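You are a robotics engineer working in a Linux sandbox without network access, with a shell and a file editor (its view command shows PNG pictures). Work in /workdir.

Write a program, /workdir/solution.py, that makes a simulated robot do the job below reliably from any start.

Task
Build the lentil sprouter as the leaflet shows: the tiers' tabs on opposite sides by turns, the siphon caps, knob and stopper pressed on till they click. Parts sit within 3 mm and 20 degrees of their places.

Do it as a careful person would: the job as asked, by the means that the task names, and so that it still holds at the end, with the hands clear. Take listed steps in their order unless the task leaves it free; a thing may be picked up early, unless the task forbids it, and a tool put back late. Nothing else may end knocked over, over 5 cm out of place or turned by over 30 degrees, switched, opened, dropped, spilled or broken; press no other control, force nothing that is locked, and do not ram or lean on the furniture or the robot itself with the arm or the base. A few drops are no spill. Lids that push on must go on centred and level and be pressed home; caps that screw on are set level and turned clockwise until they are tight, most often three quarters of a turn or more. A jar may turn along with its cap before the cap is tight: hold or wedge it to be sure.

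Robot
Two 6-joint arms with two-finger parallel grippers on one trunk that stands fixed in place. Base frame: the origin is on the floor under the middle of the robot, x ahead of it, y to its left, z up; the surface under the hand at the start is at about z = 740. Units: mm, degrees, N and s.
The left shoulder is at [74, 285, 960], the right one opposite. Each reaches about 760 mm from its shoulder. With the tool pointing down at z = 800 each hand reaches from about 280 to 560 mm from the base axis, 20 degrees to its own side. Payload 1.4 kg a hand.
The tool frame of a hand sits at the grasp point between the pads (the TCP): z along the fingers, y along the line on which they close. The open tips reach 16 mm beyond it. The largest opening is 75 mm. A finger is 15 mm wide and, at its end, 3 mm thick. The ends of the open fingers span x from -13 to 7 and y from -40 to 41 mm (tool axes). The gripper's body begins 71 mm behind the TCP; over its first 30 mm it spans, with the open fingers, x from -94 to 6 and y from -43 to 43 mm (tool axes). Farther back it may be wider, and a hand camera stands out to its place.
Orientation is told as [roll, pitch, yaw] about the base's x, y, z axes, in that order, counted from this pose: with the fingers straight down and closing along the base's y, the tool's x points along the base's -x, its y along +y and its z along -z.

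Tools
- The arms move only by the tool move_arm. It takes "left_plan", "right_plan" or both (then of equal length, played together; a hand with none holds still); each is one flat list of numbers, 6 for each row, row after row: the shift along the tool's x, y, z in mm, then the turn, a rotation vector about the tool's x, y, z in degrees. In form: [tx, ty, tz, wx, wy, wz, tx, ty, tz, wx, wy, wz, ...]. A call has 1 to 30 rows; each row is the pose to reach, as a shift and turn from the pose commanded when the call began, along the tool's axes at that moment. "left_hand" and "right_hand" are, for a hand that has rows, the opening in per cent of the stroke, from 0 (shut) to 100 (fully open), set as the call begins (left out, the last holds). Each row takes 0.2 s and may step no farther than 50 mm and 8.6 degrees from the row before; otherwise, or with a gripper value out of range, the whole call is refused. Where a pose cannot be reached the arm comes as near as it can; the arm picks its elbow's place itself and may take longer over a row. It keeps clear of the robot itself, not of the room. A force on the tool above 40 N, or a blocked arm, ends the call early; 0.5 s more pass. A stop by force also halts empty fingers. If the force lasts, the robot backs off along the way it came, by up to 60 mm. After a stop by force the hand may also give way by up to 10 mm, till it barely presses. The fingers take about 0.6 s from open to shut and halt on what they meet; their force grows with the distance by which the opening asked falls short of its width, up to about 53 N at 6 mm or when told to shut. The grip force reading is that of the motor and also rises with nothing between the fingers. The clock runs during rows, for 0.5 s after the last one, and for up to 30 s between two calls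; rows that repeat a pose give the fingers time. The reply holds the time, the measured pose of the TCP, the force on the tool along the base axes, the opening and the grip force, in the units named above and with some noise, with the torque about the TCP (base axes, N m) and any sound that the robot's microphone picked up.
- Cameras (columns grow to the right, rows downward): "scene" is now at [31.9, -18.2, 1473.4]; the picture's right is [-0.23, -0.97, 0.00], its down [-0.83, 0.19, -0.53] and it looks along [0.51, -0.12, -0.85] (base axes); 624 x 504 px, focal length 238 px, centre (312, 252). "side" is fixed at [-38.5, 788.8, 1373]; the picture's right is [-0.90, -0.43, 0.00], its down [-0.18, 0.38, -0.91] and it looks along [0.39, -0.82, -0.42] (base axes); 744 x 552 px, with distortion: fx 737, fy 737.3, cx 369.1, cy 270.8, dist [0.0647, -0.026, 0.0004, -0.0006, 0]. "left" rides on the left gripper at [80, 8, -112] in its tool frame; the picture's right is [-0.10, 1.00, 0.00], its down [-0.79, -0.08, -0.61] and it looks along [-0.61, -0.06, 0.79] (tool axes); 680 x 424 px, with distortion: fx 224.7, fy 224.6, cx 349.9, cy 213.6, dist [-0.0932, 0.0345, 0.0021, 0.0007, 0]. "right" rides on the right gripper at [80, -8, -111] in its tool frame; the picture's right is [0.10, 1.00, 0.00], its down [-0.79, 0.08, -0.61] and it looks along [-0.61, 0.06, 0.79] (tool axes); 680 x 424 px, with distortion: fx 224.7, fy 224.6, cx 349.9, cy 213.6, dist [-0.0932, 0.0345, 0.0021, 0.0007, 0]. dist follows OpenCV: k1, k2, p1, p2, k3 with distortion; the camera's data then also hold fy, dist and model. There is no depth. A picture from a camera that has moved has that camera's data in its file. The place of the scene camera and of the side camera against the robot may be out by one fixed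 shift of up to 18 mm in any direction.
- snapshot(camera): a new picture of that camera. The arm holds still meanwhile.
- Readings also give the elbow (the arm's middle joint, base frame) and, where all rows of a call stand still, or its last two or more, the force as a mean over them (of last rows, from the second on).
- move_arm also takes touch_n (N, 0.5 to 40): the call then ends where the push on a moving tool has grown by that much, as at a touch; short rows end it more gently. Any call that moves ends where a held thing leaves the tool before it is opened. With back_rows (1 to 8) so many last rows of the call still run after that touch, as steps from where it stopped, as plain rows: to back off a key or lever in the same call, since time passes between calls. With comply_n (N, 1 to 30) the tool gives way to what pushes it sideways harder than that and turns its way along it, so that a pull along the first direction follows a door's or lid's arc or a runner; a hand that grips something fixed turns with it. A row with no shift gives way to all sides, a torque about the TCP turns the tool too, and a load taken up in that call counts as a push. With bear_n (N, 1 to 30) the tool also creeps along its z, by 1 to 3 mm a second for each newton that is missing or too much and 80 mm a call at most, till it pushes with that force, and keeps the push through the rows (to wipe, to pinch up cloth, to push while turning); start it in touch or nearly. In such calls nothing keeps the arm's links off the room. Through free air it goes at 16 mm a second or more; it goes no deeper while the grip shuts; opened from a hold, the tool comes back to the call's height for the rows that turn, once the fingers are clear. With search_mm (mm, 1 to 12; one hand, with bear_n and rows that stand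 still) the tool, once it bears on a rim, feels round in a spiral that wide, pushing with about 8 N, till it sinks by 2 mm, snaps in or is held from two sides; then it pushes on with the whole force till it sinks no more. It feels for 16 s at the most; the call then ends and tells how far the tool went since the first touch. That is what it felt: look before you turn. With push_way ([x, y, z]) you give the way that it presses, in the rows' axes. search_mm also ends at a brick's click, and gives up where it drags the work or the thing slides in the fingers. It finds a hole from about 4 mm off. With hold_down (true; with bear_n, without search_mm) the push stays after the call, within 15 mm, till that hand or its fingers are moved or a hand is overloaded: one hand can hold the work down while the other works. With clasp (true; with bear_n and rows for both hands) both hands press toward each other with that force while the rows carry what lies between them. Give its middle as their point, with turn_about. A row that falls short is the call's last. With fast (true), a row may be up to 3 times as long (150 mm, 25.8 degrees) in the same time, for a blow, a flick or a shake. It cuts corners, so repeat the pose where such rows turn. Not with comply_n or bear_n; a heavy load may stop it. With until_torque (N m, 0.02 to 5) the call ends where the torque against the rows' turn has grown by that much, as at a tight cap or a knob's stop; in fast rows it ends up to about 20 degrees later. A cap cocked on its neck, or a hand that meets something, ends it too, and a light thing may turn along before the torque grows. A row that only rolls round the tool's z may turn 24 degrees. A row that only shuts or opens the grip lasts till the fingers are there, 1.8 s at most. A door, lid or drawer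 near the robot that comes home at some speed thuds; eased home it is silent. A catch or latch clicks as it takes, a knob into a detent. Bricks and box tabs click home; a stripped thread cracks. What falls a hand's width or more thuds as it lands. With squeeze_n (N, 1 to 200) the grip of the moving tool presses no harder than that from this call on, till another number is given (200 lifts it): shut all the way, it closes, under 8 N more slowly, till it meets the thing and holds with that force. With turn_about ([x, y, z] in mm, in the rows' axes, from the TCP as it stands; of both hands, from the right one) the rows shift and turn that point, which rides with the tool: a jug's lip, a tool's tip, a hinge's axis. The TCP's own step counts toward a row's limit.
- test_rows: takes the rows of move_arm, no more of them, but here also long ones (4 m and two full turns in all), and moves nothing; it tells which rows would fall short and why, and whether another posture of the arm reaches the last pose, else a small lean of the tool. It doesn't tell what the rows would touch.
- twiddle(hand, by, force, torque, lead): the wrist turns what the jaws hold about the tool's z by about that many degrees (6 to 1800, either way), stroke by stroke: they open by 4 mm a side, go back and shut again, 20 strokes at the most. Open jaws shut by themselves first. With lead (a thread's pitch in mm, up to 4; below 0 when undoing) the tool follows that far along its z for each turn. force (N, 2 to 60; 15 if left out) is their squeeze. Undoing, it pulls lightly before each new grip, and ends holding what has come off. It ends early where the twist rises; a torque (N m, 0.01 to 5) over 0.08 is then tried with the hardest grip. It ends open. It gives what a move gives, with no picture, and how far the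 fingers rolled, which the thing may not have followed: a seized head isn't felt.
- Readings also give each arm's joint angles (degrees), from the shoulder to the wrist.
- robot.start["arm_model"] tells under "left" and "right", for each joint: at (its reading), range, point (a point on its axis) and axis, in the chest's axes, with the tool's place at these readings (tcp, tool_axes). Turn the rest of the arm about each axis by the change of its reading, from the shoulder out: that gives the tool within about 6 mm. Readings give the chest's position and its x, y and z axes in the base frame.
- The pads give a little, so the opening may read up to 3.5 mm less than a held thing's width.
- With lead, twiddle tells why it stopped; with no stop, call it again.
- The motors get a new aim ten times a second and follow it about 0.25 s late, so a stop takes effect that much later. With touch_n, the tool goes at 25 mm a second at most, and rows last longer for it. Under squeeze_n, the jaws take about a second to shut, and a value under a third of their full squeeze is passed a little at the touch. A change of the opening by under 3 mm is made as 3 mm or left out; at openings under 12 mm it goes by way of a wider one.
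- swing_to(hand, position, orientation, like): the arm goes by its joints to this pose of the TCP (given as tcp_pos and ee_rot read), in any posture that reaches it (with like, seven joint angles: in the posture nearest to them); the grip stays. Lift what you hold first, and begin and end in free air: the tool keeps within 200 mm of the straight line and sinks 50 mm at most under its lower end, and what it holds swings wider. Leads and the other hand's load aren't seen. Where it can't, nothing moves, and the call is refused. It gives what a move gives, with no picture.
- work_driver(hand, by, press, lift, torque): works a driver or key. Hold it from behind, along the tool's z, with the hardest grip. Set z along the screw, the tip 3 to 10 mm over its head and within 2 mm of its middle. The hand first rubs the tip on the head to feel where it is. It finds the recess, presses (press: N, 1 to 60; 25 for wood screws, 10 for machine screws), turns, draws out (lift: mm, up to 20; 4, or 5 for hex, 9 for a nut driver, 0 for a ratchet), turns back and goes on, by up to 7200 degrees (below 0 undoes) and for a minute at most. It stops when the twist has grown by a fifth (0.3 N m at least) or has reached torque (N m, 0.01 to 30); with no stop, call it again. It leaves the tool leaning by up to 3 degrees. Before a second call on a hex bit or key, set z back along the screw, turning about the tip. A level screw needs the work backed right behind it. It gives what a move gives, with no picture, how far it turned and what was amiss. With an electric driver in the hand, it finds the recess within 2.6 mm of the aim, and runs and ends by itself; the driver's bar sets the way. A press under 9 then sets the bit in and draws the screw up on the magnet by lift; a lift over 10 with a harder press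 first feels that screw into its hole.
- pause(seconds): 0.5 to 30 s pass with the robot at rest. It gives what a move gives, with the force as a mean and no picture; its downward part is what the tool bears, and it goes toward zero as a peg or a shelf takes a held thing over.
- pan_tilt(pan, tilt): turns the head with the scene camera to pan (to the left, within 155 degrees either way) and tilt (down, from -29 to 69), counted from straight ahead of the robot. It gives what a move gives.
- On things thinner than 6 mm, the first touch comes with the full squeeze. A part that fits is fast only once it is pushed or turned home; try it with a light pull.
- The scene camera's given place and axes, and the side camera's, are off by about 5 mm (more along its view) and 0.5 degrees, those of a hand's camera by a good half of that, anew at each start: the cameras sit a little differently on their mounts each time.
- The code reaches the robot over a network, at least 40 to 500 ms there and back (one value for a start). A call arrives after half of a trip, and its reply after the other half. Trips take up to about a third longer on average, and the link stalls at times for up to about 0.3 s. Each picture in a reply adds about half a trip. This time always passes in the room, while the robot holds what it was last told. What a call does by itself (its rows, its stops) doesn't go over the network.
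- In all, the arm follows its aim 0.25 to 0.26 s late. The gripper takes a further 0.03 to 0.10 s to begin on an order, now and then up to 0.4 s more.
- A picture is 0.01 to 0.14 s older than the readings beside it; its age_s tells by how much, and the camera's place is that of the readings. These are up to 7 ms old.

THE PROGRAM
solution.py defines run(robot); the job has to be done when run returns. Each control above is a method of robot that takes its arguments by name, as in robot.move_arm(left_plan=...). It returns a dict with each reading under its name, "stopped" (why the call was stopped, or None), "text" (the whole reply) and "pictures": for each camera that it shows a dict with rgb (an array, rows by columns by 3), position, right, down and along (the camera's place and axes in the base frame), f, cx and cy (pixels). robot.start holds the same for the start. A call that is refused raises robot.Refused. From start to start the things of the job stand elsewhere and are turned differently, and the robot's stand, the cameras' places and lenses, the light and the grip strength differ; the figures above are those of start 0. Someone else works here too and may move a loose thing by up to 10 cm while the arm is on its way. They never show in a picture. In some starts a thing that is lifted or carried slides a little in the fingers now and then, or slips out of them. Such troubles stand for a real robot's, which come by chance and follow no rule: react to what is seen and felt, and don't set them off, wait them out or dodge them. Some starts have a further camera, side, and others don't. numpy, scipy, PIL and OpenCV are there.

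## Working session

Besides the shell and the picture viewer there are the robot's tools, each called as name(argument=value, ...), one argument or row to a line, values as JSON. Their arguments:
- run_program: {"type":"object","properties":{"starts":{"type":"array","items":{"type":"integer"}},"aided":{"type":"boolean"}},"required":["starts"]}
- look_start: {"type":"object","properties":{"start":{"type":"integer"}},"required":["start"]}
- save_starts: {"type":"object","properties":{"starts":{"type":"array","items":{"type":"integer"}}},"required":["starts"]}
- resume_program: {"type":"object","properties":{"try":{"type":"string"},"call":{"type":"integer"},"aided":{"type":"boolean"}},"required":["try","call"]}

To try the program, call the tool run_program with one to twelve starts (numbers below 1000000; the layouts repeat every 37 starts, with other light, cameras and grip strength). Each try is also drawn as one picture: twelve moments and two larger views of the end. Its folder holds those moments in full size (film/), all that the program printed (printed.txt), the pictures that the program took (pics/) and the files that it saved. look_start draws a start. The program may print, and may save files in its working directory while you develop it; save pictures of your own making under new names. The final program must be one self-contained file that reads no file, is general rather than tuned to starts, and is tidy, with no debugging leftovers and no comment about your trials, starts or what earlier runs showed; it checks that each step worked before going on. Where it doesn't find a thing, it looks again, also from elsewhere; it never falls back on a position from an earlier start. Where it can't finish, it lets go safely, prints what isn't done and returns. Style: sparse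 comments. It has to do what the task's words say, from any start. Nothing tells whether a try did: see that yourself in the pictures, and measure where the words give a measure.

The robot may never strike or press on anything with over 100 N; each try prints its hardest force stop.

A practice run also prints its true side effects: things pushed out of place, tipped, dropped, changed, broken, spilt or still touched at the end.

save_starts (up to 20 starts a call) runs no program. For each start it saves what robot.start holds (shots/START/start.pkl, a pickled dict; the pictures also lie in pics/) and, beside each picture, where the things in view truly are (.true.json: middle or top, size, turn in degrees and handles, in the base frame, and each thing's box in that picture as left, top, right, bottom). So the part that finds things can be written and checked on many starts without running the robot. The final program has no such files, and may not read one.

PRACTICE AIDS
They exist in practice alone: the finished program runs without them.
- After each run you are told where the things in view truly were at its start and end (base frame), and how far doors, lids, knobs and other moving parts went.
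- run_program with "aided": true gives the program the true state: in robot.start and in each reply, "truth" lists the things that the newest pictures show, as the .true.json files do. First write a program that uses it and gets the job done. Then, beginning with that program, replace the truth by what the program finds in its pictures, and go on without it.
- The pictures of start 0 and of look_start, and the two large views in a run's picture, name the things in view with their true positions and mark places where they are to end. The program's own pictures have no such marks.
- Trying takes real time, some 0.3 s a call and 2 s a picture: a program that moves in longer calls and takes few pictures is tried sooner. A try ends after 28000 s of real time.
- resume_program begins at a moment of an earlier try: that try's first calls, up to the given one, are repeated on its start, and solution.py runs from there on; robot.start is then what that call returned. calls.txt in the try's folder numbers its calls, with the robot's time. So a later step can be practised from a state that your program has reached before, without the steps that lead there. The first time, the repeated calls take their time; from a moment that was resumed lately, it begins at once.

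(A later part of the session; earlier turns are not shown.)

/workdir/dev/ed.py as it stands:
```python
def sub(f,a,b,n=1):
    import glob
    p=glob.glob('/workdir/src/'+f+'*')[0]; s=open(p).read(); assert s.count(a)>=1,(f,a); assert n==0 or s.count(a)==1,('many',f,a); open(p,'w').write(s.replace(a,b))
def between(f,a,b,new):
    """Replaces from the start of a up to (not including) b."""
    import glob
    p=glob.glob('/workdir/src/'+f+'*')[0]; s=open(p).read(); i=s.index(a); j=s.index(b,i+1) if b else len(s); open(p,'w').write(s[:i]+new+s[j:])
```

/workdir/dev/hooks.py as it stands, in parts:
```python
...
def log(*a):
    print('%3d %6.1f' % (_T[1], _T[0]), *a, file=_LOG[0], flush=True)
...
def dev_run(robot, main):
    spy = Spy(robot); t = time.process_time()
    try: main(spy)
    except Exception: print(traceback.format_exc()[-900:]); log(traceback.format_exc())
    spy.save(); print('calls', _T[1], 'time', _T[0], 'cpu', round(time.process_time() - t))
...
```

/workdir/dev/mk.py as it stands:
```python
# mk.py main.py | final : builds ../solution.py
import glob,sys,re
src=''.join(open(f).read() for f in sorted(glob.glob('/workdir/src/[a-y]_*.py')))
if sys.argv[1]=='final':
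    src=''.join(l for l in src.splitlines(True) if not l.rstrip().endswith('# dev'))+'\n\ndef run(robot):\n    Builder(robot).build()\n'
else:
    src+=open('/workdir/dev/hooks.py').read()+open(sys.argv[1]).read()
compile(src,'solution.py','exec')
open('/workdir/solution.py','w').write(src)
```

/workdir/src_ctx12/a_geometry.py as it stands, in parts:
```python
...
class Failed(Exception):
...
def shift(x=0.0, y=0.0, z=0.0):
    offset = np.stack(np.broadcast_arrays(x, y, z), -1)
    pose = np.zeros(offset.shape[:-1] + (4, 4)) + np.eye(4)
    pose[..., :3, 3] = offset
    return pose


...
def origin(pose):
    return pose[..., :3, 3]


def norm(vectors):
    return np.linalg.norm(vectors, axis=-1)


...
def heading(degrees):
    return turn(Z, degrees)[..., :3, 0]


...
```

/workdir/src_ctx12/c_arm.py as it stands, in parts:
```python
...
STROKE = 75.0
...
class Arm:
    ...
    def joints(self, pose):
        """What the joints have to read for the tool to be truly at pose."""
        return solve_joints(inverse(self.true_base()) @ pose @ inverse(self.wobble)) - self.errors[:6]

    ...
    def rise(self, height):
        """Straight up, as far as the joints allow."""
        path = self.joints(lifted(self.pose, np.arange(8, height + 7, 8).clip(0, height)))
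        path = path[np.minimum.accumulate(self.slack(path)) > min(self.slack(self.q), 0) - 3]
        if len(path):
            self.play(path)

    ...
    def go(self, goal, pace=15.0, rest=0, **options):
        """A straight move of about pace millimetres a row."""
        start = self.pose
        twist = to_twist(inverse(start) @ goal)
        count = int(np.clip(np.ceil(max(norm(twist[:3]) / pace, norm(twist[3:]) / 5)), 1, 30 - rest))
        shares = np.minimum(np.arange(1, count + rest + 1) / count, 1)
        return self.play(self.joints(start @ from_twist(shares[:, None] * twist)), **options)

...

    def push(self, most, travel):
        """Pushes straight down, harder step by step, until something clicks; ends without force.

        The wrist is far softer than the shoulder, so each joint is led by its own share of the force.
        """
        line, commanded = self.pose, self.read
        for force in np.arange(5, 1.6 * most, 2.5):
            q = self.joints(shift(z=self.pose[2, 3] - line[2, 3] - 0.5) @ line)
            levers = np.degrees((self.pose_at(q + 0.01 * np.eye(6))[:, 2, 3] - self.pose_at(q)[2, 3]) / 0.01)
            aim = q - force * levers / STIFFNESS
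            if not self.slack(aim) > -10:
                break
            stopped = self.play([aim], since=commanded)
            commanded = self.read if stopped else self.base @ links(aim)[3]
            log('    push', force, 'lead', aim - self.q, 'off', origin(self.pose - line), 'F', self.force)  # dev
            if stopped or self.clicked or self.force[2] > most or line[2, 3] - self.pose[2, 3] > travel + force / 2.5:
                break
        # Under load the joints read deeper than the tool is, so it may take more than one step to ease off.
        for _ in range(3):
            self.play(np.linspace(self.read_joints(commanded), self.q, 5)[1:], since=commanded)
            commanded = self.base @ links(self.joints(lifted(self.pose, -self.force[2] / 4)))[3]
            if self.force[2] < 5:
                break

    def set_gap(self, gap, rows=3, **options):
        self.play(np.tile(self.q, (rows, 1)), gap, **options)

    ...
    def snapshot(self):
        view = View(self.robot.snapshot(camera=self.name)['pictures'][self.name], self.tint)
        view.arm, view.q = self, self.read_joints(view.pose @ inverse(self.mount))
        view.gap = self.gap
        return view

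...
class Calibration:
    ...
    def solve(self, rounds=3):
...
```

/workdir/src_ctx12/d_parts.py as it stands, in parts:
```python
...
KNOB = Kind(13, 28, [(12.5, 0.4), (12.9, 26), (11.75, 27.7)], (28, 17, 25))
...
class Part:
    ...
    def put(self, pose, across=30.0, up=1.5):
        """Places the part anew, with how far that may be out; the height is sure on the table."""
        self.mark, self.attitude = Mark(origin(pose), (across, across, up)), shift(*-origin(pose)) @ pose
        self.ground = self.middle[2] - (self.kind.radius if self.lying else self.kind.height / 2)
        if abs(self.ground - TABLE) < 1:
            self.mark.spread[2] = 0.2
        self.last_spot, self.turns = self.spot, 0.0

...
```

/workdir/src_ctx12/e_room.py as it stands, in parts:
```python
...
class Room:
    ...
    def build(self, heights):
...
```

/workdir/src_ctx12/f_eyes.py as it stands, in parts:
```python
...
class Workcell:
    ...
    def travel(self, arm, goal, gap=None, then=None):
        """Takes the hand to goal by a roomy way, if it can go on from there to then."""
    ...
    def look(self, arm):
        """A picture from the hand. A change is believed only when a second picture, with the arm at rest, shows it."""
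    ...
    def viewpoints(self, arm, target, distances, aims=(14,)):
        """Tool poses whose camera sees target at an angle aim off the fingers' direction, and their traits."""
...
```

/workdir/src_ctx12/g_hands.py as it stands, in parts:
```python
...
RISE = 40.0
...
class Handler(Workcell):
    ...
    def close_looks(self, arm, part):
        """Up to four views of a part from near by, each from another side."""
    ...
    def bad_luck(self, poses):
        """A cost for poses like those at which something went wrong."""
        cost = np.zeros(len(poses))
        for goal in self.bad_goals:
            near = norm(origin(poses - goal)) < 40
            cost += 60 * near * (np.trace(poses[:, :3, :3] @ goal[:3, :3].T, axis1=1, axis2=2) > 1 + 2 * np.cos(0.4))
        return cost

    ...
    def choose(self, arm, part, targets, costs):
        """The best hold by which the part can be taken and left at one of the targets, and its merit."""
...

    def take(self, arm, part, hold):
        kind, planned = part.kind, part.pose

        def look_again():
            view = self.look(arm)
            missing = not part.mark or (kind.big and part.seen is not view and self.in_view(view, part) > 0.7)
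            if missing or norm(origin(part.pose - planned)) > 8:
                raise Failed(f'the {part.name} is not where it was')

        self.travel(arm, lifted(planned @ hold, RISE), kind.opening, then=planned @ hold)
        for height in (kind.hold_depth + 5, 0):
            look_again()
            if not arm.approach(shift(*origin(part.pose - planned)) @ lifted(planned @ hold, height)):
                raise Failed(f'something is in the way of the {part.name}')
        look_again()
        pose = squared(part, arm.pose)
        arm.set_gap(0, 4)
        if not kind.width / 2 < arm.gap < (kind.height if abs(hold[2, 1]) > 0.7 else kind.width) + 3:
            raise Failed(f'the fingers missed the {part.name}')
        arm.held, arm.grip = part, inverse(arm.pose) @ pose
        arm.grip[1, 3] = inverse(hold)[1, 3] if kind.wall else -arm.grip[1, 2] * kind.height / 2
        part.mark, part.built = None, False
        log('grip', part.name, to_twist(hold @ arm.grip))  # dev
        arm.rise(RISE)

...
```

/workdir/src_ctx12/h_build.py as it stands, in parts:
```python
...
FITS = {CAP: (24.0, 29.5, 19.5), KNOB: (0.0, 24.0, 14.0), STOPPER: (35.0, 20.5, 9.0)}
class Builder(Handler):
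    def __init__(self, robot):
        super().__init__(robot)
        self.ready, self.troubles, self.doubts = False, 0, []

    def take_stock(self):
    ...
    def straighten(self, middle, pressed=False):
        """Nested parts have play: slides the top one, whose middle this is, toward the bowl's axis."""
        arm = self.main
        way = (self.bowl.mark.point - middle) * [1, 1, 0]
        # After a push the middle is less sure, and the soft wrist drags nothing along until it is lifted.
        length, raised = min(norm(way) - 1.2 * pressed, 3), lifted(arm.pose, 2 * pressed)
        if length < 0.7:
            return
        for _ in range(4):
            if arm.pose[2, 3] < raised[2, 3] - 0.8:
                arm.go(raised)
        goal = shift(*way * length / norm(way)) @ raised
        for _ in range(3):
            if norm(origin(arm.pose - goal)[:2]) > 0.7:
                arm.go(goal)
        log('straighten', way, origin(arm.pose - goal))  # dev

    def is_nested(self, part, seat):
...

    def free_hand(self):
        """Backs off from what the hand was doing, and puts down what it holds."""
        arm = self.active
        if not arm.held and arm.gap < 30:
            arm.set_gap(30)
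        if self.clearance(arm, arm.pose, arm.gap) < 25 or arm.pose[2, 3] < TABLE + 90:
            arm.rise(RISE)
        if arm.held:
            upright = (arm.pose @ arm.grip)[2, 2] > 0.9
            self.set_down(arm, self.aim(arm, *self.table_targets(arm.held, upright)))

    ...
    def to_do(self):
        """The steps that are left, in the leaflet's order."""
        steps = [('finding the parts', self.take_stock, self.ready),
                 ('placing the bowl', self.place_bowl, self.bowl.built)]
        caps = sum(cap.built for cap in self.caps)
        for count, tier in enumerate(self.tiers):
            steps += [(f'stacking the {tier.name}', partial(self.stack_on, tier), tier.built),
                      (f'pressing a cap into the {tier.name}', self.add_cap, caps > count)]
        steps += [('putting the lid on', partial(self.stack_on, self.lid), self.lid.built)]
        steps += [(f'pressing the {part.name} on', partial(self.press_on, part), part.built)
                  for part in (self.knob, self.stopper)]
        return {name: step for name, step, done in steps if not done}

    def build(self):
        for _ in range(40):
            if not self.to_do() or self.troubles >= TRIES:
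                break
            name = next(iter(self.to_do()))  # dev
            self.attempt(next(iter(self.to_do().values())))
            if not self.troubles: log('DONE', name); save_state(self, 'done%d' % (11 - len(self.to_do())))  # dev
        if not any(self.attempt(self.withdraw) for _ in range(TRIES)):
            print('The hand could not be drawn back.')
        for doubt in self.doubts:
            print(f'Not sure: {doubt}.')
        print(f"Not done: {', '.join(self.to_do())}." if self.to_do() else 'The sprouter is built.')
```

```bash
cd /workdir && d=$(ls -d runs/* | tail -1); echo $d; grep -E "LEAN|Error|Failed" $d/out.txt | sed -E 's/ +/ /g; s/\[ /[/g; s/ \]/]/g' | cut -c1-210
```

```text
runs/058_start288061
405 618.9 LEAN begin true [0.7 -1.] [0.3 -3.] [0.1 -3.] [-1. -3.] est [-0.1 -1.7] yaws [-89.0, -88.0, 92.0, -85.0, -85.0]
405 618.9 LEAN hold merit 156 lean 30 closing 50
414 629.6 LEAN open about knob, lid seen True true [0.7 -1.] [0.3 -3.] [0.1 -3.] [-1. -3.] est [-0. -1.5] yaws [-89.0, -88.0, 92.0, -85.0, -85.0]
416 632.5 LEAN shut gap 25.0 expect [-0.1 -1.6] way [0.1 1.6] true [0.7 -2.] [0.3 -3.] [0.1 -3.] [-1. -3.] est [-0. -1.5] yaws [-89.0, -88.0, 92.0, -85.0, -85.0]
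420 635.9 LEAN moved, miss [-0.5 -0.4 -0.8] true [0.7 -2.] [0.3 -3.] [-0.9 -3.] [-1. -2.] est [-0. -1.5] yaws [-89.0, -88.0, 92.0, -85.0, -85.0]
426 644.2 LEAN after, target (0, 0) true [0.7 -2.] [0.3 -3.] [-0.9 -3.] [-1. -2.] est [0.2 -2.4] yaws [-89.0, -88.0, 92.0, -85.0, -85.0]
426 644.2 LEAN hold merit 155 lean 30 closing 50
435 655.2 LEAN open about knob, lid seen True true [0.7 -2.] [0.3 -3.] [-0.9 -3.] [-1. -2.] est [-0.1 -1.2] yaws [-89.0, -88.0, 92.0, -85.0, -85.0]
437 658.1 LEAN shut gap 24.6 expect [-0.4 -1.6] way [0.4 1.6] true [0.7 -2.] [0.3 -3.] [-0.9 -3.] [-1. -2.] est [-0.1 -1.2] yaws [-89.0, -88.0, 92.0, -85.0, -85.0]
439 659.6 LEAN moved, miss [0.1 -0.3 0.6] true [0.7 -1.] [0.3 -3.] [-0.9 -3.] [-1. -2.] est [-0.1 -1.2] yaws [-89.0, -88.0, 92.0, -85.0, -85.0]
445 667.8 LEAN after, target (0, 0) true [0.7 -2.] [0.3 -3.] [-0.9 -3.] [-1. -2.] est [0.4 -2.3] yaws [-89.0, -88.0, 92.0, -85.0, -85.0]
445 667.8 LEAN hold merit 155 lean 30 closing 50
455 679.7 LEAN open about knob, lid seen True true [0.7 -2.] [0.3 -3.] [-0.9 -3.] [-1. -2.] est [0.2 -1.1] yaws [-89.0, -88.0, 92.0, -85.0, -85.0]
457 682.6 LEAN shut gap 25.0 expect [0.4 -0.8] way [-0.4 -2.2] true [0.7 -2.] [0.3 -3.] [-0.9 -3.] [-1. -2.] est [0.2 -1.1] yaws [-89.0, -88.0, 92.0, -85.0, -86.0]
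461 686.0 LEAN moved, miss [0.1 -0.5 -0.1] true [0.7 -2.] [0.3 -3.] [-0.9 -3.] [-1. -4.] est [0.2 -1.1] yaws [-89.0, -88.0, 92.0, -85.0, -85.0]
467 694.3 LEAN after, target (0, -3) true [0.7 -2.] [0.3 -3.] [-0.9 -3.] [-1. -4.] est [0.4 -3.9] yaws [-89.0, -88.0, 92.0, -85.0, -85.0]
467 694.3 LEAN hold merit 156 lean 30 closing 50
476 705.3 LEAN open about knob, lid seen True true [0.7 -2.] [0.3 -3.] [-0.9 -3.] [-1. -4.] est [0.2 -2.5] yaws [-89.0, -88.0, 92.0, -85.0, -85.0]
478 708.1 LEAN shut gap 24.6 expect [0. -2.7] way [-0. 2.7] true [0.7 -2.] [0.3 -3.] [-0.9 -3.] [-1. -4.] est [0.2 -2.5] yaws [-89.0, -88.0, 92.0, -85.0, -85.0]
482 711.6 LEAN moved, miss [0.5 -0. 0.6] true [0.7 -1.] [0.3 -3.] [-0.9 -3.] [-1. -2.] est [0.2 -2.5] yaws [-89.0, -88.0, 92.0, -85.0, -85.0]
488 720.0 LEAN after, target (0, 0) true [0.7 -1.] [0.3 -3.] [-0.9 -3.] [0. -2.] est [1. -1.8] yaws [-89.0, -88.0, 92.0, -85.0, -85.0]
488 720.0 LEAN hold merit 156 lean 30 closing 50
498 732.0 LEAN open about knob, lid seen True true [0.7 -1.] [0.3 -3.] [-0.9 -3.] [0. -2.] est [0.7 -0.4] yaws [-89.0, -88.0, 92.0, -85.0, -85.0]
500 734.8 LEAN shut gap 24.6 expect [1.4 0.4] way [1.6 -0.4] true [0.7 -1.] [0.3 -3.] [0.3 -2.] [1. -1.] est [0.7 -0.4] yaws [-89.0, -88.0, 92.0, -86.0, -85.0]
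504 738.3 LEAN moved, miss [-0.3 -1.1 0.2] true [0.7 -1.] [0.3 -3.] [0.3 -2.] [1. -1.] est [0.7 -0.4] yaws [-89.0, -88.0, 92.0, -86.0, -85.0]
510 746.4 LEAN after, target (3, 0) true [0.7 -1.] [0.3 -3.] [0.3 -2.] [1. -1.] est [2.4 -0.8] yaws [-89.0, -88.0, 92.0, -86.0, -85.0]
510 746.4 LEAN hold merit 157 lean 30 closing 50
519 757.2 LEAN open about knob, lid seen True true [0.7 -1.] [0.3 -3.] [0.3 -2.] [1. -1.] est [2.3 0.6] yaws [-89.0, -88.0, 92.0, -86.0, -85.0]
521 760.1 LEAN shut gap 25.0 expect [2.8 1.1] way [-2.8 -1.1] true [0.7 -1.] [0.3 -2.] [1.3 -1.] [2. 0.] est [2.3 0.6] yaws [-89.0, -88.0, 92.0, -86.0, -85.0]
525 763.5 LEAN moved, miss [-0.2 -0.2 1.7] true [0.7 -1.] [0.3 -2.] [-0.9 -1.] [-2. -1.] est [2.3 0.6] yaws [-89.0, -88.0, 92.0, -85.0, -85.0]
531 771.7 LEAN after, target (0, 0) true [0.7 -1.] [0.3 -2.] [-0.9 -1.] [-1. -1.] est [0.6 -1.1] yaws [-89.0, -88.0, 92.0, -85.0, -85.0]
531 771.7 LEAN hold merit 156 lean 30 closing 50
541 783.7 LEAN open about knob, lid seen True true [0.7 -1.] [0.3 -2.] [-0.9 -1.] [-1. -1.] est [0.4 0.3] yaws [-89.0, -88.0, 92.0, -85.0, -85.0]
543 786.5 LEAN shut gap 24.6 expect [1.4 1.4] way [-3.4 0.6] true [0.7 -1.] [0.3 -2.] [0.1 -1.] [1. 0.] est [0.4 0.3] yaws [-89.0, -88.0, 92.0, -85.0, -85.0]
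547 790.1 LEAN moved, miss [-0.1 0.1 0.3] true [0.7 -1.] [-0.5 -1.] [-1.9 -0.] [-3. 0.] est [0.4 0.3] yaws [-89.0, -88.0, 93.0, -85.0, -85.0]
553 798.4 LEAN after, target (-2, 2) true [0.7 -1.] [-0.5 -1.] [-1.9 -0.] [-3. 0.] est [-1.1 0.4] yaws [-89.0, -88.0, 93.0, -85.0, -85.0]
553 798.4 LEAN hold merit 156 lean 30 closing 50
562 809.5 LEAN open about knob, lid seen True true [0.7 -1.] [-0.5 -1.] [-1.9 -0.] [-3. 0.] est [-1.5 1.3] yaws [-89.0, -88.0, 93.0, -85.0, -85.0]
564 812.5 LEAN shut gap 24.6 expect [-0.6 2.4] way [0.6 -2.4] true [0.7 -1.] [-0.5 -1.] [-1.9 -0.] [-1. 1.] est [-1.5 1.3] yaws [-89.0, -88.0, 93.0, -85.0, -85.0]
568 816.1 LEAN moved, miss [0. -0.7 -0.5] true [0.7 -1.] [-0.5 -1.] [-1.9 -0.] [-1. 0.] est [-1.5 1.3] yaws [-89.0, -88.0, 93.0, -85.0, -85.0]
574 824.5 LEAN after, target (0, 0) true [0.7 -1.] [-0.5 -1.] [-1.9 -0.] [-1. 0.] est [0.9 -0.3] yaws [-89.0, -88.0, 93.0, -85.0, -85.0]
```

```bash
cd /workdir/dev && cat ed.py && cat > e22.py <<'E'
from ed import *
sub('c_','''    def push(self, most, travel):''','''    def nudge(self, goal):
        """A short level move, repeated while friction holds the tool back."""
        for _ in range(3):
            if norm(origin(self.pose - goal)[:2]) > 0.7:
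                self.go(goal)

    def push(self, most, travel):''')
sub('h_','''        goal = shift(*way * length / norm(way)) @ raised
        for _ in range(3):
            if norm(origin(arm.pose - goal)[:2]) > 0.7:
                arm.go(goal)
        log('straighten', way, origin(arm.pose - goal))  # dev
''','''        arm.nudge(shift(*way * length / norm(way)) @ raised)
''')
sub('g_','''    def take(self, arm, part, hold):
        kind, planned = part.kind, part.pose
''','''    def grasp(self, arm, part, hold):
        """Shuts the fingers on a part, and gives its pose between them."""
        kind, planned = part.kind, part.pose
''')
sub('g_','''            raise Failed(f'the fingers missed the {part.name}')
        arm.held''','''            raise Failed(f'the fingers missed the {part.name}')
        return pose

    def take(self, arm, part, hold):
        kind, pose = part.kind, self.grasp(arm, part, hold)
        arm.held''')
sub('h_','''        self.ready, self.troubles, self.doubts = False, 0, []
''','''        self.ready = self.centred = False
        self.troubles, self.slides, self.doubts = 0, 0, []
''')
sub('h_','''    def free_hand(self):''','''    def centre_lid(self):
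        """The play of the nested parts adds up, so the lid is slid until it is seen to be over the bowl's axis."""
        lid = self.lid
        while True:
            seen = any(lid.seen is view for view in self.close_looks(self.main, lid))
            way = (self.bowl.mark.point - lid.mark.point) * [1, 1, 0]
            log('LEAN seen', seen, 'way', way)  # dev
            if not seen or norm(way) < 1.5 or self.slides == 3:
                break
            self.slides += 1
            self.slide_lid(way)
        if not seen or norm(way) > 3:
            self.doubts.append("the lid may be more than 3 mm off the bowl's axis")
        self.centred = True

    def slide_lid(self, way):
        arm, lid, knob = self.main, self.lid, self.knob
        for part in (knob, self.stopper):
            x, z, sink = FITS[part.kind]
            part.put(lid.pose @ shift(x, 0, z - sink), 3, 3)
        merit, hold = self.choose(arm, knob, knob.pose[None], np.zeros(1))
        if not np.isfinite(merit):
            raise Failed('the fingers cannot get at the knob')
        self.grasp(arm, knob, hold)
        # The jaws have moved the knob to their middle already; some of the move is lost in the soft joints.
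        across = arm.pose[:3, 1] * [1, 1, 0]
        done = across * (across @ origin(arm.pose - lid.pose))
        arm.nudge(shift(*way * (min(norm(way), 4) + 0.7) / norm(way) - done) @ arm.pose)
        arm.set_gap(KNOB.opening, 4)
        lid.put(shift(*way) @ lid.pose, 3, 0.4)
        arm.rise(RISE)

    def free_hand(self):''')
sub('h_','''                  for part in (self.knob, self.stopper)]
''','''                  for part in (self.knob, self.stopper)]
        steps += [('centring the lid', self.centre_lid, self.centred)]
''')
sub('h_',"'done%d' % (11 - len","'done%d' % (12 - len")
E
python e22.py && cat > lean3.py <<'E'


def true_lean(cell):
    found = {}
    for cam in ('scene', 'side'):
        if cam in cell.robot.start['pictures'] and len(found) < 5:
            cell.robot.snapshot(camera=cam)
            for t in cell.robot.truth or []:
                for n in ('bowl', 'green', 'yellow', 'orange', 'sprouter lid'):
                    if n in t['name']: found[n] = np.array(t['centre']) - ('tier' in t['name']) * 10 * heading(t['yaw'])
    if 'bowl' not in found: return 'no bowl'
    return ' '.join(str((found[n] - found['bowl'])[:2].round(1)) for n in ('green', 'yellow', 'orange', 'sprouter lid') if n in found)


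_centre, _slide = Builder.centre_lid, Builder.slide_lid
def centre_lid(self):
    arm, lid = self.main, self.lid
    if not self.slides and not self.troubles:
        import copy
        log('LEAN true', true_lean(self), 'prior', (lid.mark.point - self.bowl.mark.point)[:2])
        start = lid.pose
        def report(tag, view):
            log('LEAN view', tag, 'lid', lid.seen is view, 'bowl', self.bowl.seen is view, 'est', (lid.mark.point - self.bowl.mark.point)[:2])
            lid.put(start, 3, 0.4)
        keep = list(self.calibration.sightings)
        lid.put(start, 3, 0.4)
        for k, view in enumerate(self.close_looks(arm, lid)):
            report('close%d' % k, view)
            if k == 2: break
        for wish in (-35, 35):
            poses, distance, swing, lean, room = self.viewpoints(arm, (lid.middle + self.bowl.middle) / 2, (230, 260, 300, 350), (25, 38))
            if len(poses):
                eye = origin(poses @ arm.mount) - lid.middle
                dip = np.degrees(np.arcsin(eye[:, 2] / norm(eye)))
                merit = np.minimum(room, 25) * 6 - distance / 2 - np.abs(swing - wish) - 4 * np.abs(dip - 35)
                k = np.argmax(merit)
                if room[k] > 20:
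                    self.travel(arm, poses[k], STROKE)
                    report('slant%d dip %.0f swing %.0f d %.0f' % (wish > 0, dip[k], swing[k], distance[k]), self.look(arm))
        self.calibration.sightings = keep; self.calibration.solve(); lid.put(start, 2, 0.4)
    _centre(self)
    log('LEAN end true', true_lean(self))
def slide_lid(self, way):
    _slide(self, way)
    log('LEAN slid true', true_lean(self))
Builder.centre_lid, Builder.slide_lid = centre_lid, slide_lid
def side(cell, *names): pass


def run(robot):
    dev_run(robot, lambda spy: Builder(spy).build())
E
python mk.py lean3.py && echo ok
```

```text
def sub(f,a,b,n=1):
    import glob
    p=glob.glob('/workdir/src/'+f+'*')[0]; s=open(p).read(); assert s.count(a)>=1,(f,a); assert n==0 or s.count(a)==1,('many',f,a); open(p,'w').write(s.replace(a,b))
def between(f,a,b,new):
    """Replaces from the start of a up to (not including) b."""
    import glob
    p=glob.glob('/workdir/src/'+f+'*')[0]; s=open(p).read(); i=s.index(a); j=s.index(b,i+1) if b else len(s); open(p,'w').write(s[:i]+new+s[j:])
ok
```

run_program(
  starts=[173003,16223,288061,424242,90437,61271,361217,219],
  aided=true,
)

```text
start 173003: the program ran to its end; ended at 659 s after 408 calls; force stops 0; side effects: none; picture: runs/059_start173003/film.png
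truly, at the start (base frame, mm): sprouter catch bowl middle [508.0, -118.0, 765.0], turned -89.0 degrees; green sprouting tier middle [540.0, -290.0, 761.0], turned -9.0 degrees; yellow sprouting tier middle [382.0, 132.0, 761.0], turned 40.0 degrees; orange sprouting tier middle [536.0, 68.0, 761.0], turned 18.0 degrees; sprouter lid middle [333.0, -366.0, 752.0], turned 171.0 degrees; siphon cap middle [447.0, -5.0, 751.0], turned -111.0 degrees; siphon cap middle [381.0, -162.0, 751.0], turned -70.0 degrees; siphon cap middle [411.0, -224.0, 749.0], turned -152.0 degrees; wooden lid knob middle [310.0, -162.0, 754.0], turned 175.0 degrees; filler stopper middle [352.0, -234.0, 752.0], turned 55.0 degrees; wing nut middle [310.0, 399.0, 750.0], turned -59.0 degrees; wing nut middle [309.0, 484.0, 750.0], turned -119.0 degrees; stuffer crosshead middle [402.0, 320.0, 751.0], turned -85.0 degrees; vent cap middle [307.0, 259.0, 748.0], turned -89.0 degrees; stuffing nozzle middle [339.0, 584.0, 751.0], turned -89.0 degrees; stuffer piston middle [541.0, 352.0, 822.0], turned -149.0 degrees
truly, at the end (base frame, mm): sprouter catch bowl middle [508.0, -118.0, 765.0], turned -89.0 degrees; green sprouting tier middle [509.0, -129.0, 805.0], turned -89.0 degrees; yellow sprouting tier middle [509.0, -110.0, 841.0], turned 91.0 degrees; orange sprouting tier middle [509.0, -131.0, 877.0], turned -86.0 degrees; sprouter lid middle [508.0, -121.0, 904.0], turned -87.0 degrees; siphon cap middle [508.0, -96.0, 841.0], turned -77.0 degrees; siphon cap middle [510.0, -145.0, 877.0], turned -146.0 degrees; siphon cap middle [509.0, -143.0, 805.0], turned -1.0 degrees; wooden lid knob middle [508.0, -121.0, 916.0], turned -60.0 degrees; filler stopper middle [510.0, -156.0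, 915.0], turned -170.0 degrees; wing nut middle [309.0, 484.0, 750.0], turned -119.0 degrees; wing nut middle [310.0, 399.0, 750.0], turned -59.0 degrees; stuffing nozzle middle [339.0, 584.0, 751.0], turned -89.0 degrees; vent cap middle [307.0, 259.0, 748.0], turned -89.0 degrees; stuffer crosshead middle [402.0, 320.0, 751.0], turned -85.0 degrees; stuffer stand middle [500.0, 512.0, 824.0], turned -89.0 degrees
The sprouter is built.
calls 408 time 659.1 cpu 79

start 16223: the program ran to its end; ended at 775 s after 507 calls; force stops 0; side effects: none; picture: runs/059_start16223/film.png
truly, at the start (base frame, mm): sprouter catch bowl middle [597.0, -163.0, 765.0], turned -113.0 degrees; green sprouting tier middle [669.0, -373.0, 761.0], turned -40.0 degrees; yellow sprouting tier middle [442.0, 98.0, 761.0], turned 65.0 degrees; orange sprouting tier middle [606.0, 54.0, 761.0], turned 11.0 degrees; sprouter lid middle [416.0, -316.0, 752.0], turned 138.0 degrees; siphon cap middle [438.0, -60.0, 749.0], turned 157.0 degrees; siphon cap middle [425.0, -112.0, 751.0], turned -99.0 degrees; siphon cap middle [523.0, -275.0, 749.0], turned -21.0 degrees; wooden lid knob middle [369.0, -132.0, 754.0], turned 142.0 degrees; filler stopper middle [347.0, -211.0, 752.0], turned 96.0 degrees; vent cap middle [378.0, 259.0, 748.0], turned -89.0 degrees; stuffer crosshead middle [472.0, 320.0, 751.0], turned -85.0 degrees; hand wheel middle [568.0, 257.0, 752.0], turned -89.0 degrees; wing nut middle [381.0, 399.0, 750.0], turned -59.0 degrees
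truly, at the end (base frame, mm): sprouter catch bowl middle [554.0, -149.0, 765.0], turned -114.0 degrees; green sprouting tier middle [554.0, -160.0, 805.0], turned -87.0 degrees; yellow sprouting tier middle [553.0, -141.0, 841.0], turned 94.0 degrees; orange sprouting tier middle [554.0, -160.0, 877.0], turned -82.0 degrees; sprouter lid middle [552.0, -150.0, 904.0], turned -83.0 degrees; siphon cap middle [555.0, -174.0, 805.0], turned 74.0 degrees; siphon cap middle [556.0, -174.0, 877.0], turned -143.0 degrees; siphon cap middle [552.0, -127.0, 841.0], turned 53.0 degrees; wooden lid knob middle [552.0, -150.0, 916.0], turned -102.0 degrees; filler stopper middle [556.0, -184.0, 915.0], turned -148.0 degrees; wing nut middle [380.0, 484.0, 750.0], turned -119.0 degrees; wing nut middle [381.0, 399.0, 750.0], turned -59.0 degrees; stuffing nozzle middle [410.0, 584.0, 751.0], turned -89.0 degrees; vent cap middle [378.0, 259.0, 748.0], turned -89.0 degrees; stuffer crosshead middle [472.0, 320.0, 751.0], turned -85.0 degrees
Trouble: the siphon cap is not where it was.
The sprouter is built.
calls 507 time 775.1 cpu 117

start 288061: the program ran to its end; ended at 673 s after 406 calls; force stops 0; side effects: none; picture: runs/059_start288061/film.png
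truly, at the start (base frame, mm): sprouter catch bowl middle [543.0, -224.0, 765.0], turned -89.0 degrees; green sprouting tier middle [570.0, -478.0, 761.0], turned -132.0 degrees; yellow sprouting tier middle [410.0, -5.0, 761.0], turned 67.0 degrees; orange sprouting tier middle [571.0, -52.0, 761.0], turned 11.0 degrees; sprouter lid middle [401.0, -416.0, 752.0], turned -69.0 degrees; siphon cap middle [453.0, -146.0, 751.0], turned -78.0 degrees; siphon cap middle [399.0, -225.0, 751.0], turned -95.0 degrees; siphon cap middle [470.0, -338.0, 749.0], turned 59.0 degrees; wooden lid knob middle [326.0, -238.0, 754.0], turned -15.0 degrees; filler stopper middle [353.0, -310.0, 752.0], turned 21.0 degrees; vent cap middle [343.0, 153.0, 748.0], turned -89.0 degrees; stuffer crosshead middle [437.0, 214.0, 751.0], turned -85.0 degrees; hand wheel middle [533.0, 151.0, 752.0], turned -89.0 degrees; wing nut middle [346.0, 293.0, 750.0], turned -59.0 degrees; stuffer piston middle [576.0, 246.0, 822.0], turned -149.0 degrees
truly, at the end (base frame, mm): sprouter catch bowl middle [573.0, -228.0, 765.0], turned -89.0 degrees; green sprouting tier middle [574.0, -239.0, 805.0], turned -87.0 degrees; yellow sprouting tier middle [572.0, -219.0, 841.0], turned 93.0 degrees; orange sprouting tier middle [572.0, -238.0, 877.0], turned -85.0 degrees; sprouter lid middle [571.0, -227.0, 904.0], turned -86.0 degrees; siphon cap middle [571.0, -205.0, 841.0], turned 15.0 degrees; siphon cap middle [573.0, -252.0, 877.0], turned -31.0 degrees; siphon cap middle [575.0, -253.0, 805.0], turned -7.0 degrees; wooden lid knob middle [571.0, -227.0, 916.0], turned 30.0 degrees; filler stopper middle [573.0, -262.0, 915.0], turned 154.0 degrees; wing nut middle [345.0, 378.0,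 750.0], turned -119.0 degrees; stuffing nozzle middle [374.0, 478.0, 751.0], turned -89.0 degrees; wing nut middle [346.0, 293.0, 750.0], turned -59.0 degrees; piston seal middle [436.0, 604.0, 745.0], turned -89.0 degrees
The sprouter is built.
calls 406 time 672.7 cpu 70

start 424242: the program ran to its end; ended at 688 s after 448 calls; force stops 0; side effects: none; picture: runs/059_start424242/film.png
truly, at the start (base frame, mm): sprouter catch bowl middle [579.0, -189.0, 765.0], turned -89.0 degrees; green sprouting tier middle [611.0, -360.0, 761.0], turned -9.0 degrees; yellow sprouting tier middle [421.0, 60.0, 761.0], turned 37.0 degrees; orange sprouting tier middle [596.0, -20.0, 761.0], turned 43.0 degrees; sprouter lid middle [411.0, -418.0, 752.0], turned 179.0 degrees; siphon cap middle [459.0, -108.0, 749.0], turned -150.0 degrees; siphon cap middle [442.0, -198.0, 751.0], turned -67.0 degrees; siphon cap middle [413.0, -152.0, 749.0], turned 29.0 degrees; wooden lid knob middle [353.0, -78.0, 754.0], turned -6.0 degrees; filler stopper middle [425.0, -259.0, 752.0], turned 23.0 degrees; vent cap middle [378.0, 188.0, 748.0], turned -89.0 degrees; stuffer crosshead middle [472.0, 250.0, 751.0], turned -85.0 degrees; wing nut middle [381.0, 328.0, 750.0], turned -59.0 degrees; hand wheel middle [568.0, 186.0, 752.0], turned -89.0 degrees
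truly, at the end (base frame, mm): sprouter catch bowl middle [520.0, -244.0, 765.0], turned -87.0 degrees; green sprouting tier middle [522.0, -254.0, 805.0], turned -88.0 degrees; yellow sprouting tier middle [521.0, -234.0, 841.0], turned 92.0 degrees; orange sprouting tier middle [520.0, -255.0, 877.0], turned -91.0 degrees; sprouter lid middle [519.0, -245.0, 904.0], turned -90.0 degrees; siphon cap middle [520.0, -269.0, 877.0], turned -91.0 degrees; siphon cap middle [523.0, -268.0, 805.0], turned -96.0 degrees; siphon cap middle [520.0, -220.0, 841.0], turned -76.0 degrees; wooden lid knob middle [519.0, -245.0, 916.0], turned 104.0 degrees; filler stopper middle [519.0, -280.0, 915.0], turned 41.0 degrees; wing nut middle [380.0, 413.0, 750.0], turned -119.0 degrees; wing nut middle [381.0, 328.0, 750.0], turned -59.0 degrees; stuffing nozzle middle [410.0, 514.0, 751.0], turned -89.0 degrees; vent cap middle [378.0, 188.0, 748.0], turned -89.0 degrees
The sprouter is built.
calls 448 time 688.1 cpu 103

start 90437: the program ran to its end; ended at 811 s after 464 calls; force stops 0; side effects: none; picture: runs/059_start90437/film.png
truly, at the start (base frame, mm): sprouter catch bowl middle [579.0, -259.0, 765.0], turned -89.0 degrees; green sprouting tier middle [611.0, -431.0, 761.0], turned -9.0 degrees; yellow sprouting tier middle [454.0, -25.0, 761.0], turned 27.0 degrees; orange sprouting tier middle [606.0, -75.0, 761.0], turned 30.0 degrees; sprouter lid middle [387.0, -407.0, 752.0], turned -29.0 degrees; siphon cap middle [458.0, -195.0, 749.0], turned -152.0 degrees; siphon cap middle [422.0, -293.0, 751.0], turned -71.0 degrees; siphon cap middle [490.0, -375.0, 749.0], turned -140.0 degrees; wooden lid knob middle [393.0, -220.0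, 754.0], turned 179.0 degrees; filler stopper middle [378.0, -163.0, 752.0], turned 91.0 degrees; vent cap middle [378.0, 118.0, 748.0], turned -89.0 degrees; stuffer crosshead middle [472.0, 179.0, 751.0], turned -85.0 degrees; wing nut middle [381.0, 258.0, 750.0], turned -59.0 degrees; hand wheel middle [568.0, 115.0, 752.0], turned -89.0 degrees; wing nut middle [380.0, 343.0, 750.0], turned -119.0 degrees
truly, at the end (base frame, mm): sprouter catch bowl middle [579.0, -259.0, 765.0], turned -89.0 degrees; green sprouting tier middle [579.0, -269.0, 805.0], turned -89.0 degrees; yellow sprouting tier middle [579.0, -249.0, 841.0], turned 89.0 degrees; orange sprouting tier middle [579.0, -270.0, 877.0], turned -86.0 degrees; sprouter lid middle [578.0, -259.0, 904.0], turned -88.0 degrees; siphon cap middle [579.0, -283.0, 805.0], turned -68.0 degrees; siphon cap middle [580.0, -284.0, 877.0], turned 0.0 degrees; siphon cap middle [579.0, -235.0, 841.0], turned 17.0 degrees; wooden lid knob middle [578.0, -259.0, 916.0], turned -140.0 degrees; filler stopper middle [579.0, -294.0, 915.0], turned -178.0 degrees; wing nut middle [380.0, 343.0, 750.0], turned -119.0 degrees; stuffing nozzle middle [410.0, 443.0, 751.0], turned -89.0 degrees; wing nut middle [381.0, 258.0, 750.0], turned -59.0 degrees; piston seal middle [471.0, 569.0, 745.0], turned -89.0 degrees
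The sprouter is built.
calls 464 time 811.2 cpu 109

start 61271: the program ran to its end; ended at 723 s after 474 calls; force stops 0; side effects: none; picture: runs/059_start61271/film.png
truly, at the start (base frame, mm): sprouter catch bowl middle [538.0, 161.0, 765.0], turned -20.0 degrees; green sprouting tier middle [687.0, 77.0, 761.0], turned 36.0 degrees; yellow sprouting tier middle [279.0, 231.0, 761.0], turned 107.0 degrees; orange sprouting tier middle [444.0, 313.0, 761.0], turned 72.0 degrees; sprouter lid middle [577.0, -61.0, 752.0], turned -20.0 degrees; siphon cap middle [411.0, 170.0, 749.0], turned 8.0 degrees; siphon cap middle [423.0, 50.0, 749.0], turned 73.0 degrees; siphon cap middle [559.0, 38.0, 749.0], turned -68.0 degrees; wooden lid knob middle [366.0, 71.0, 754.0], turned 167.0 degrees; filler stopper middle [497.0, 48.0, 752.0], turned 112.0 degrees; hand wheel middle [270.0, 433.0, 752.0], turned -44.0 degrees; stuffer crosshead middle [157.0, 410.0, 751.0], turned -40.0 degrees; stuffer piston middle [234.0, 532.0, 822.0], turned -104.0 degrees; leaflet middle [716.0, 354.0, 873.0], turned -44.0 degrees
truly, at the end (base frame, mm): sprouter catch bowl middle [538.0, 161.0, 765.0], turned -20.0 degrees; green sprouting tier middle [546.0, 153.0, 805.0], turned -45.0 degrees; yellow sprouting tier middle [532.0, 167.0, 841.0], turned 134.0 degrees; orange sprouting tier middle [545.0, 154.0, 877.0], turned -48.0 degrees; sprouter lid middle [539.0, 162.0, 904.0], turned -48.0 degrees; siphon cap middle [522.0, 178.0, 841.0], turned 156.0 degrees; siphon cap middle [554.0, 143.0, 877.0], turned 161.0 degrees; siphon cap middle [556.0, 143.0, 805.0], turned 115.0 degrees; wooden lid knob middle [539.0, 162.0, 916.0], turned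 -81.0 degrees; filler stopper middle [562.0, 136.0, 915.0], turned 124.0 degrees; stuffer crosshead middle [157.0, 410.0, 751.0], turned -40.0 degrees; hand wheel middle [270.0, 433.0, 752.0], turned -44.0 degrees; stuffer piston middle [234.0, 532.0, 822.0], turned -104.0 degrees
The sprouter is built.
calls 474 time 722.8 cpu 92

start 361217: the program ran to its end; ended at 996 s after 614 calls; force stops 0; side effects: none; picture: runs/059_start361217/film.png
truly, at the start (base frame, mm): sprouter catch bowl middle [608.0, -152.0, 765.0], turned -107.0 degrees; green sprouting tier middle [646.0, -325.0, 761.0], turned -9.0 degrees; yellow sprouting tier middle [472.0, 93.0, 761.0], turned 39.0 degrees; orange sprouting tier middle [646.0, 40.0, 761.0], turned 14.0 degrees; sprouter lid middle [467.0, -385.0, 752.0], turned -66.0 degrees; siphon cap middle [491.0, -243.0, 749.0], turned -34.0 degrees; siphon cap middle [486.0, -179.0, 751.0], turned -92.0 degrees; siphon cap middle [416.0, -270.0, 749.0], turned -82.0 degrees; wooden lid knob middle [431.0, -192.0, 754.0], turned -104.0 degrees; filler stopper middle [463.0, -120.0, 752.0], turned -18.0 degrees; vent cap middle [413.0, 224.0, 748.0], turned -89.0 degrees; stuffer crosshead middle [508.0, 285.0, 751.0], turned -85.0 degrees; wing nut middle [416.0, 364.0, 750.0], turned -59.0 degrees; hand wheel middle [604.0, 221.0, 752.0], turned -89.0 degrees
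truly, at the end (base frame, mm): sprouter catch bowl middle [608.0, -152.0, 765.0], turned -107.0 degrees; green sprouting tier middle [608.0, -163.0, 805.0], turned -89.0 degrees; yellow sprouting tier middle [607.0, -143.0, 841.0], turned 90.0 degrees; orange sprouting tier middle [607.0, -163.0, 877.0], turned -86.0 degrees; sprouter lid middle [606.0, -153.0, 904.0], turned -92.0 degrees; siphon cap middle [608.0, -177.0, 805.0], turned -23.0 degrees; siphon cap middle [607.0, -129.0, 841.0], turned 13.0 degrees; siphon cap middle [608.0, -177.0, 877.0], turned 32.0 degrees; wooden lid knob middle [606.0, -153.0, 916.0], turned 16.0 degrees; filler stopper middle [605.0, -188.0, 915.0], turned 80.0 degrees; wing nut middle [415.0, 449.0, 750.0], turned -119.0 degrees; wing nut middle [416.0, 364.0, 750.0], turned -59.0 degrees; stuffing nozzle middle [445.0, 549.0, 751.0], turned -89.0 degrees; vent cap middle [413.0, 224.0, 748.0], turned -89.0 degrees
Trouble: the orange tier slipped out of the fingers.
Trouble: the siphon cap slipped out of the fingers.
The sprouter is built.
calls 614 time 995.8 cpu 138

start 219: the program ran to its end; ended at 879 s after 509 calls; force stops 0; side effects: none; picture: runs/059_start219/film.png
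truly, at the start (base frame, mm): sprouter catch bowl middle [499.0, -109.0, 765.0], turned -80.0 degrees; green sprouting tier middle [540.0, -290.0, 761.0], turned -9.0 degrees; yellow sprouting tier middle [359.0, 132.0, 761.0], turned 57.0 degrees; orange sprouting tier middle [533.0, 66.0, 761.0], turned 11.0 degrees; sprouter lid middle [364.0, -361.0, 752.0], turned 145.0 degrees; siphon cap middle [375.0, -184.0, 749.0], turned 103.0 degrees; siphon cap middle [390.0, -6.0, 749.0], turned -46.0 degrees; siphon cap middle [288.0, -82.0, 749.0], turned -145.0 degrees; wooden lid knob middle [320.0, -10.0, 754.0], turned 119.0 degrees; filler stopper middle [273.0, 9.0, 752.0], turned 122.0 degrees; vent cap middle [307.0, 259.0, 748.0], turned -89.0 degrees; hand wheel middle [497.0, 257.0, 752.0], turned -89.0 degrees; stuffer crosshead middle [402.0, 320.0, 751.0], turned -85.0 degrees; wing nut middle [310.0, 399.0, 750.0], turned -59.0 degrees; stuffer piston middle [541.0, 352.0, 822.0], turned -149.0 degrees
truly, at the end (base frame, mm): sprouter catch bowl middle [499.0, -109.0, 765.0], turned -80.0 degrees; green sprouting tier middle [499.0, -118.0, 805.0], turned -91.0 degrees; yellow sprouting tier middle [500.0, -98.0, 841.0], turned 87.0 degrees; orange sprouting tier middle [498.0, -119.0, 877.0], turned -93.0 degrees; sprouter lid middle [498.0, -110.0, 904.0], turned -92.0 degrees; siphon cap middle [498.0, -132.0, 805.0], turned 75.0 degrees; siphon cap middle [501.0, -84.0, 841.0], turned -93.0 degrees; siphon cap middle [497.0, -133.0, 877.0], turned 57.0 degrees; wooden lid knob middle [498.0, -110.0, 916.0], turned -153.0 degrees; filler stopper middle [497.0, -145.0, 915.0], turned 110.0 degrees; wing nut middle [309.0, 484.0, 750.0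], turned -119.0 degrees; wing nut middle [310.0, 399.0, 750.0], turned -59.0 degrees; stuffing nozzle middle [339.0, 584.0, 751.0], turned -89.0 degrees; vent cap middle [307.0, 259.0, 748.0], turned -89.0 degrees; stuffer crosshead middle [402.0, 320.0, 751.0], turned -85.0 degrees; stuffer stand middle [500.0, 512.0, 824.0], turned -89.0 degrees
Trouble: the siphon cap is not where it was.
The sprouter is built.
calls 509 time 879.0 cpu 129
```

```bash
cd /workdir && for d in runs/059_*; do echo == $d; grep -E "LEAN|Error|TROUBLE" $d/out.txt | sed -E 's/ +/ /g; s/\[ /[/g; s/ \]/]/g; s/^ ?[0-9]+ [0-9.]+ (LEAN )?//' | cut -c1-150; done
```

```text
== runs/059_start16223
TROUBLE the siphon cap is not where it was 
true [-0.5 -1.] [-0.3 -2.] [-0.4 -1.1] [0. -1.] prior [2.18 0.1]
view close0 lid True bowl False est [1.37 0.38]
view close1 lid True bowl False est [1.01 0.35]
view close2 lid True bowl False est [1.9 -1.74]
view slant0 dip 32 swing -30 d 260 lid True bowl True est [0.05 -0.35]
view slant1 dip 32 swing 30 d 260 lid True bowl True est [0.21 -1.44]
seen True way [-1.56 -0.45 -0.]
slid true [-0.5 -1.] [-0.3 -2.] [-1.4 -2.1] [-3. -2.]
seen True way [0.16 2.47 -0.]
slid true [-0.5 -1.] [-0.3 -2.] [-1.4 -1.1] [-2. -1.]
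seen True way [0.26 0.97 -0.]
end true [-0.5 -1.] [-0.3 -2.] [-1.4 -1.1] [-2. -1.]
== runs/059_start173003
true [0.8 -1.] [1.2 -2.] [0.3 -3.] [0. -3.] prior [0.51 -1.66]
view close0 lid True bowl False est [0.43 -0.88]
view close1 lid True bowl False est [0.84 -1.02]
view close2 lid True bowl False est [0.81 -2.48]
view slant0 dip 32 swing -30 d 260 lid True bowl True est [-0.67 -1.8]
view slant1 dip 33 swing 30 d 260 lid True bowl False est [0.46 -3.13]
seen True way [-0.44 0.87 -0.]
end true [0.8 -1.] [1.2 -2.] [0.3 -3.] [0. -3.]
== runs/059_start219
TROUBLE the siphon cap is not where it was 
true [0.2 1.] [0.5 1.] [0.5 1.] [0. 1.] prior [0.16 1.94]
view close0 lid True bowl False est [0.68 2.67]
view close1 lid True bowl False est [0.91 2.74]
view close2 lid True bowl False est [1.57 0.82]
view slant0 dip 33 swing -30 d 260 lid True bowl True est [-0.66 1.85]
view slant1 dip 32 swing 45 d 260 lid True bowl True est [-0.13 1.59]
seen True way [-0.8 -2.53 -0.]
slid true [0.2 1.] [0.5 1.] [-0.5 -0.] [-1. -1.]
seen True way [0.4 -0.61 -0.]
end true [0.2 1.] [0.5 1.] [-0.5 -0.] [-1. -1.]
== runs/059_start288061
true [0.5 -1.] [0.5 -1.] [0.1 -1.] [0. -2.] prior [1.68 -2.11]
view close0 lid True bowl False est [1.69 -0.77]
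view close1 lid True bowl False est [1.15 -0.4]
view close2 lid True bowl False est [0.96 -3.1]
view slant0 dip 32 swing -30 d 260 lid True bowl True est [-1.14 -1.08]
view slant1 dip 32 swing 30 d 260 lid True bowl True est [-0.55 -2.29]
seen True way [-1.96 0.67 -0.]
slid true [0.5 -1.] [-0.5 -2.] [-0.9 -2.] [-2. -2.]
seen True way [0.11 2.78 -0.]
slid true [0.5 -1.] [-0.5 -1.] [-1.9 -0.] [-2. 1.]
seen True way [-0.19 -0.26 -0.]
end true [0.5 -1.] [-0.5 -1.] [-1.9 -0.] [-2. 1.]
== runs/059_start361217
TROUBLE the orange tier slipped out of the fingers 
TROUBLE the siphon cap slipped out of the fingers 
true [-0.2 -1.] [-1. -1.] [-1.7 -1.] [-2. -1.] prior [1.7 -1.41]
view close0 lid True bowl False est [-0.08 0.27]
view close1 lid True bowl False est [0.5 0.4]
view close2 lid True bowl False est [0.86 -0.83]
view slant0 dip 32 swing -15 d 260 lid True bowl True est [-1.6 -0.73]
view slant1 dip 32 swing 15 d 260 lid True bowl True est [-1.18 -1.54]
seen True way [0.35 -0.21 -0.]
end true [-0.2 -1.] [-1. -1.] [-1.7 -1.] [-2. -1.]
== runs/059_start424242
true [1.7 -0.] [1.3 0.] [0.2 -1.] [-1. -1.] prior [1.69 -1.48]
view close0 lid True bowl False est [0.5 -0.06]
view close1 lid True bowl False est [-0.26 -0.15]
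view close2 lid True bowl False est [0.56 -1.82]
view slant0 dip 32 swing -30 d 260 lid True bowl True est [-0.74 -0.49]
view slant1 dip 33 swing 30 d 260 lid True bowl True est [-1.18 -1.73]
seen True way [-0.36 0.09 -0.]
end true [1.7 -0.] [1.3 0.] [0.2 -1.] [-1. -1.]
== runs/059_start61271
true [0.9 -0.9] [0.9 -1.2] [0.3 -1.6] [1. -2.] prior [0.42 -1.26]
view close0 lid True bowl False est [1.84 -0.56]
view close1 lid True bowl False est [2.38 -1.49]
view close2 lid True bowl False est [1.6 -2.94]
view slant0 dip 32 swing -30 d 260 lid True bowl True est [1.17 -1.38]
view slant1 dip 33 swing 30 d 260 lid True bowl True est [0.86 -2.13]
seen True way [-1.87 1.19 -0.]
slid true [0.9 -0.9] [0.9 -1.2] [0.3 -1.6] [-1. -1.]
seen True way [0.65 2.31 -0.]
slid true [0.9 -0.9] [0.9 -1.2] [0.3 0.4] [1. 1.]
seen True way [-1.2 -0.1 -0.]
end true [0.9 -0.9] [0.9 -1.2] [0.3 0.4] [1. 1.]
== runs/059_start90437
true [-0.2 -0.] [-0.2 0.] [-0.7 -1.] [-1. 0.] prior [-0.26 -0.39]
view close0 lid True bowl False est [0.7 1.5]
view close1 lid True bowl False est [0.6 1.29]
view close2 lid True bowl False est [0.38 -0.66]
view slant0 dip 33 swing -30 d 260 lid True bowl True est [-0.99 1.17]
view slant1 dip 33 swing 30 d 260 lid True bowl True est [-0.97 0.16]
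seen True way [-0.6 -1.35 -0.]
end true [-0.2 -0.] [-0.2 0.] [-0.7 -1.] [-1. 0.]
```

```bash
cd /workdir/dev && cat > e23.py <<'E'
from ed import *
between('h_','    def centre_lid(self):','    def slide_lid(self, way):','''    def measure_lean(self):
        """The way from the lid to the bowl's axis, from two slanting views of the whole stack; None if not seen."""
        arm, lid, seen = self.main, self.lid, False
        lid.put(lid.pose, 3, 0.4)
        for swing_wish in (-35, 35):
            middle = (lid.middle + self.bowl.middle) / 2
            poses, distance, swing, _, room = self.viewpoints(arm, middle, (230, 260, 300, 350), (25, 38))
            if (room > 20).any():
                eye = origin(poses @ arm.mount) - lid.middle
                dip = np.degrees(np.arcsin(eye[:, 2] / norm(eye)))
                merit = np.minimum(room, 25) * 6 - distance / 2 - np.abs(swing - swing_wish) - 4 * np.abs(dip - 35)
                self.travel(arm, poses[np.argmax(np.where(room > 20, merit, -np.inf) - self.bad_luck(poses))], STROKE)
                view = self.look(arm)
                seen |= lid.seen is view
                log('LEAN view', lid.seen is view, self.bowl.seen is view, (lid.mark.point - self.bowl.mark.point)[:2])  # dev
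        return (self.bowl.mark.point - lid.mark.point) * [1, 1, 0] if seen else None

    def centre_lid(self):
        """The play of the nested parts adds up, so the lid is slid by its knob until it is over the bowl's axis."""
        way = self.measure_lean()
        while way is not None and norm(way) > 1.5 and self.slides < 3:
            self.slides += 1
            self.slide_lid(way)
            way = self.measure_lean()
        if way is None or norm(way) > 3:
            self.doubts.append("the lid was not seen to be within 3 mm of the bowl's axis")
        self.centred = True

''')
E
python e23.py && python - <<'E'
s=open('lean3.py').read()
i=s.index('def centre_lid(self):'); j=s.index('    _centre(self)')
open('lean4.py','w').write(s[:i]+"def centre_lid(self):\n    log('LEAN true', true_lean(self))\n"+s[j:])
E
python mk.py lean4.py && echo ok
```

```text
ok
```

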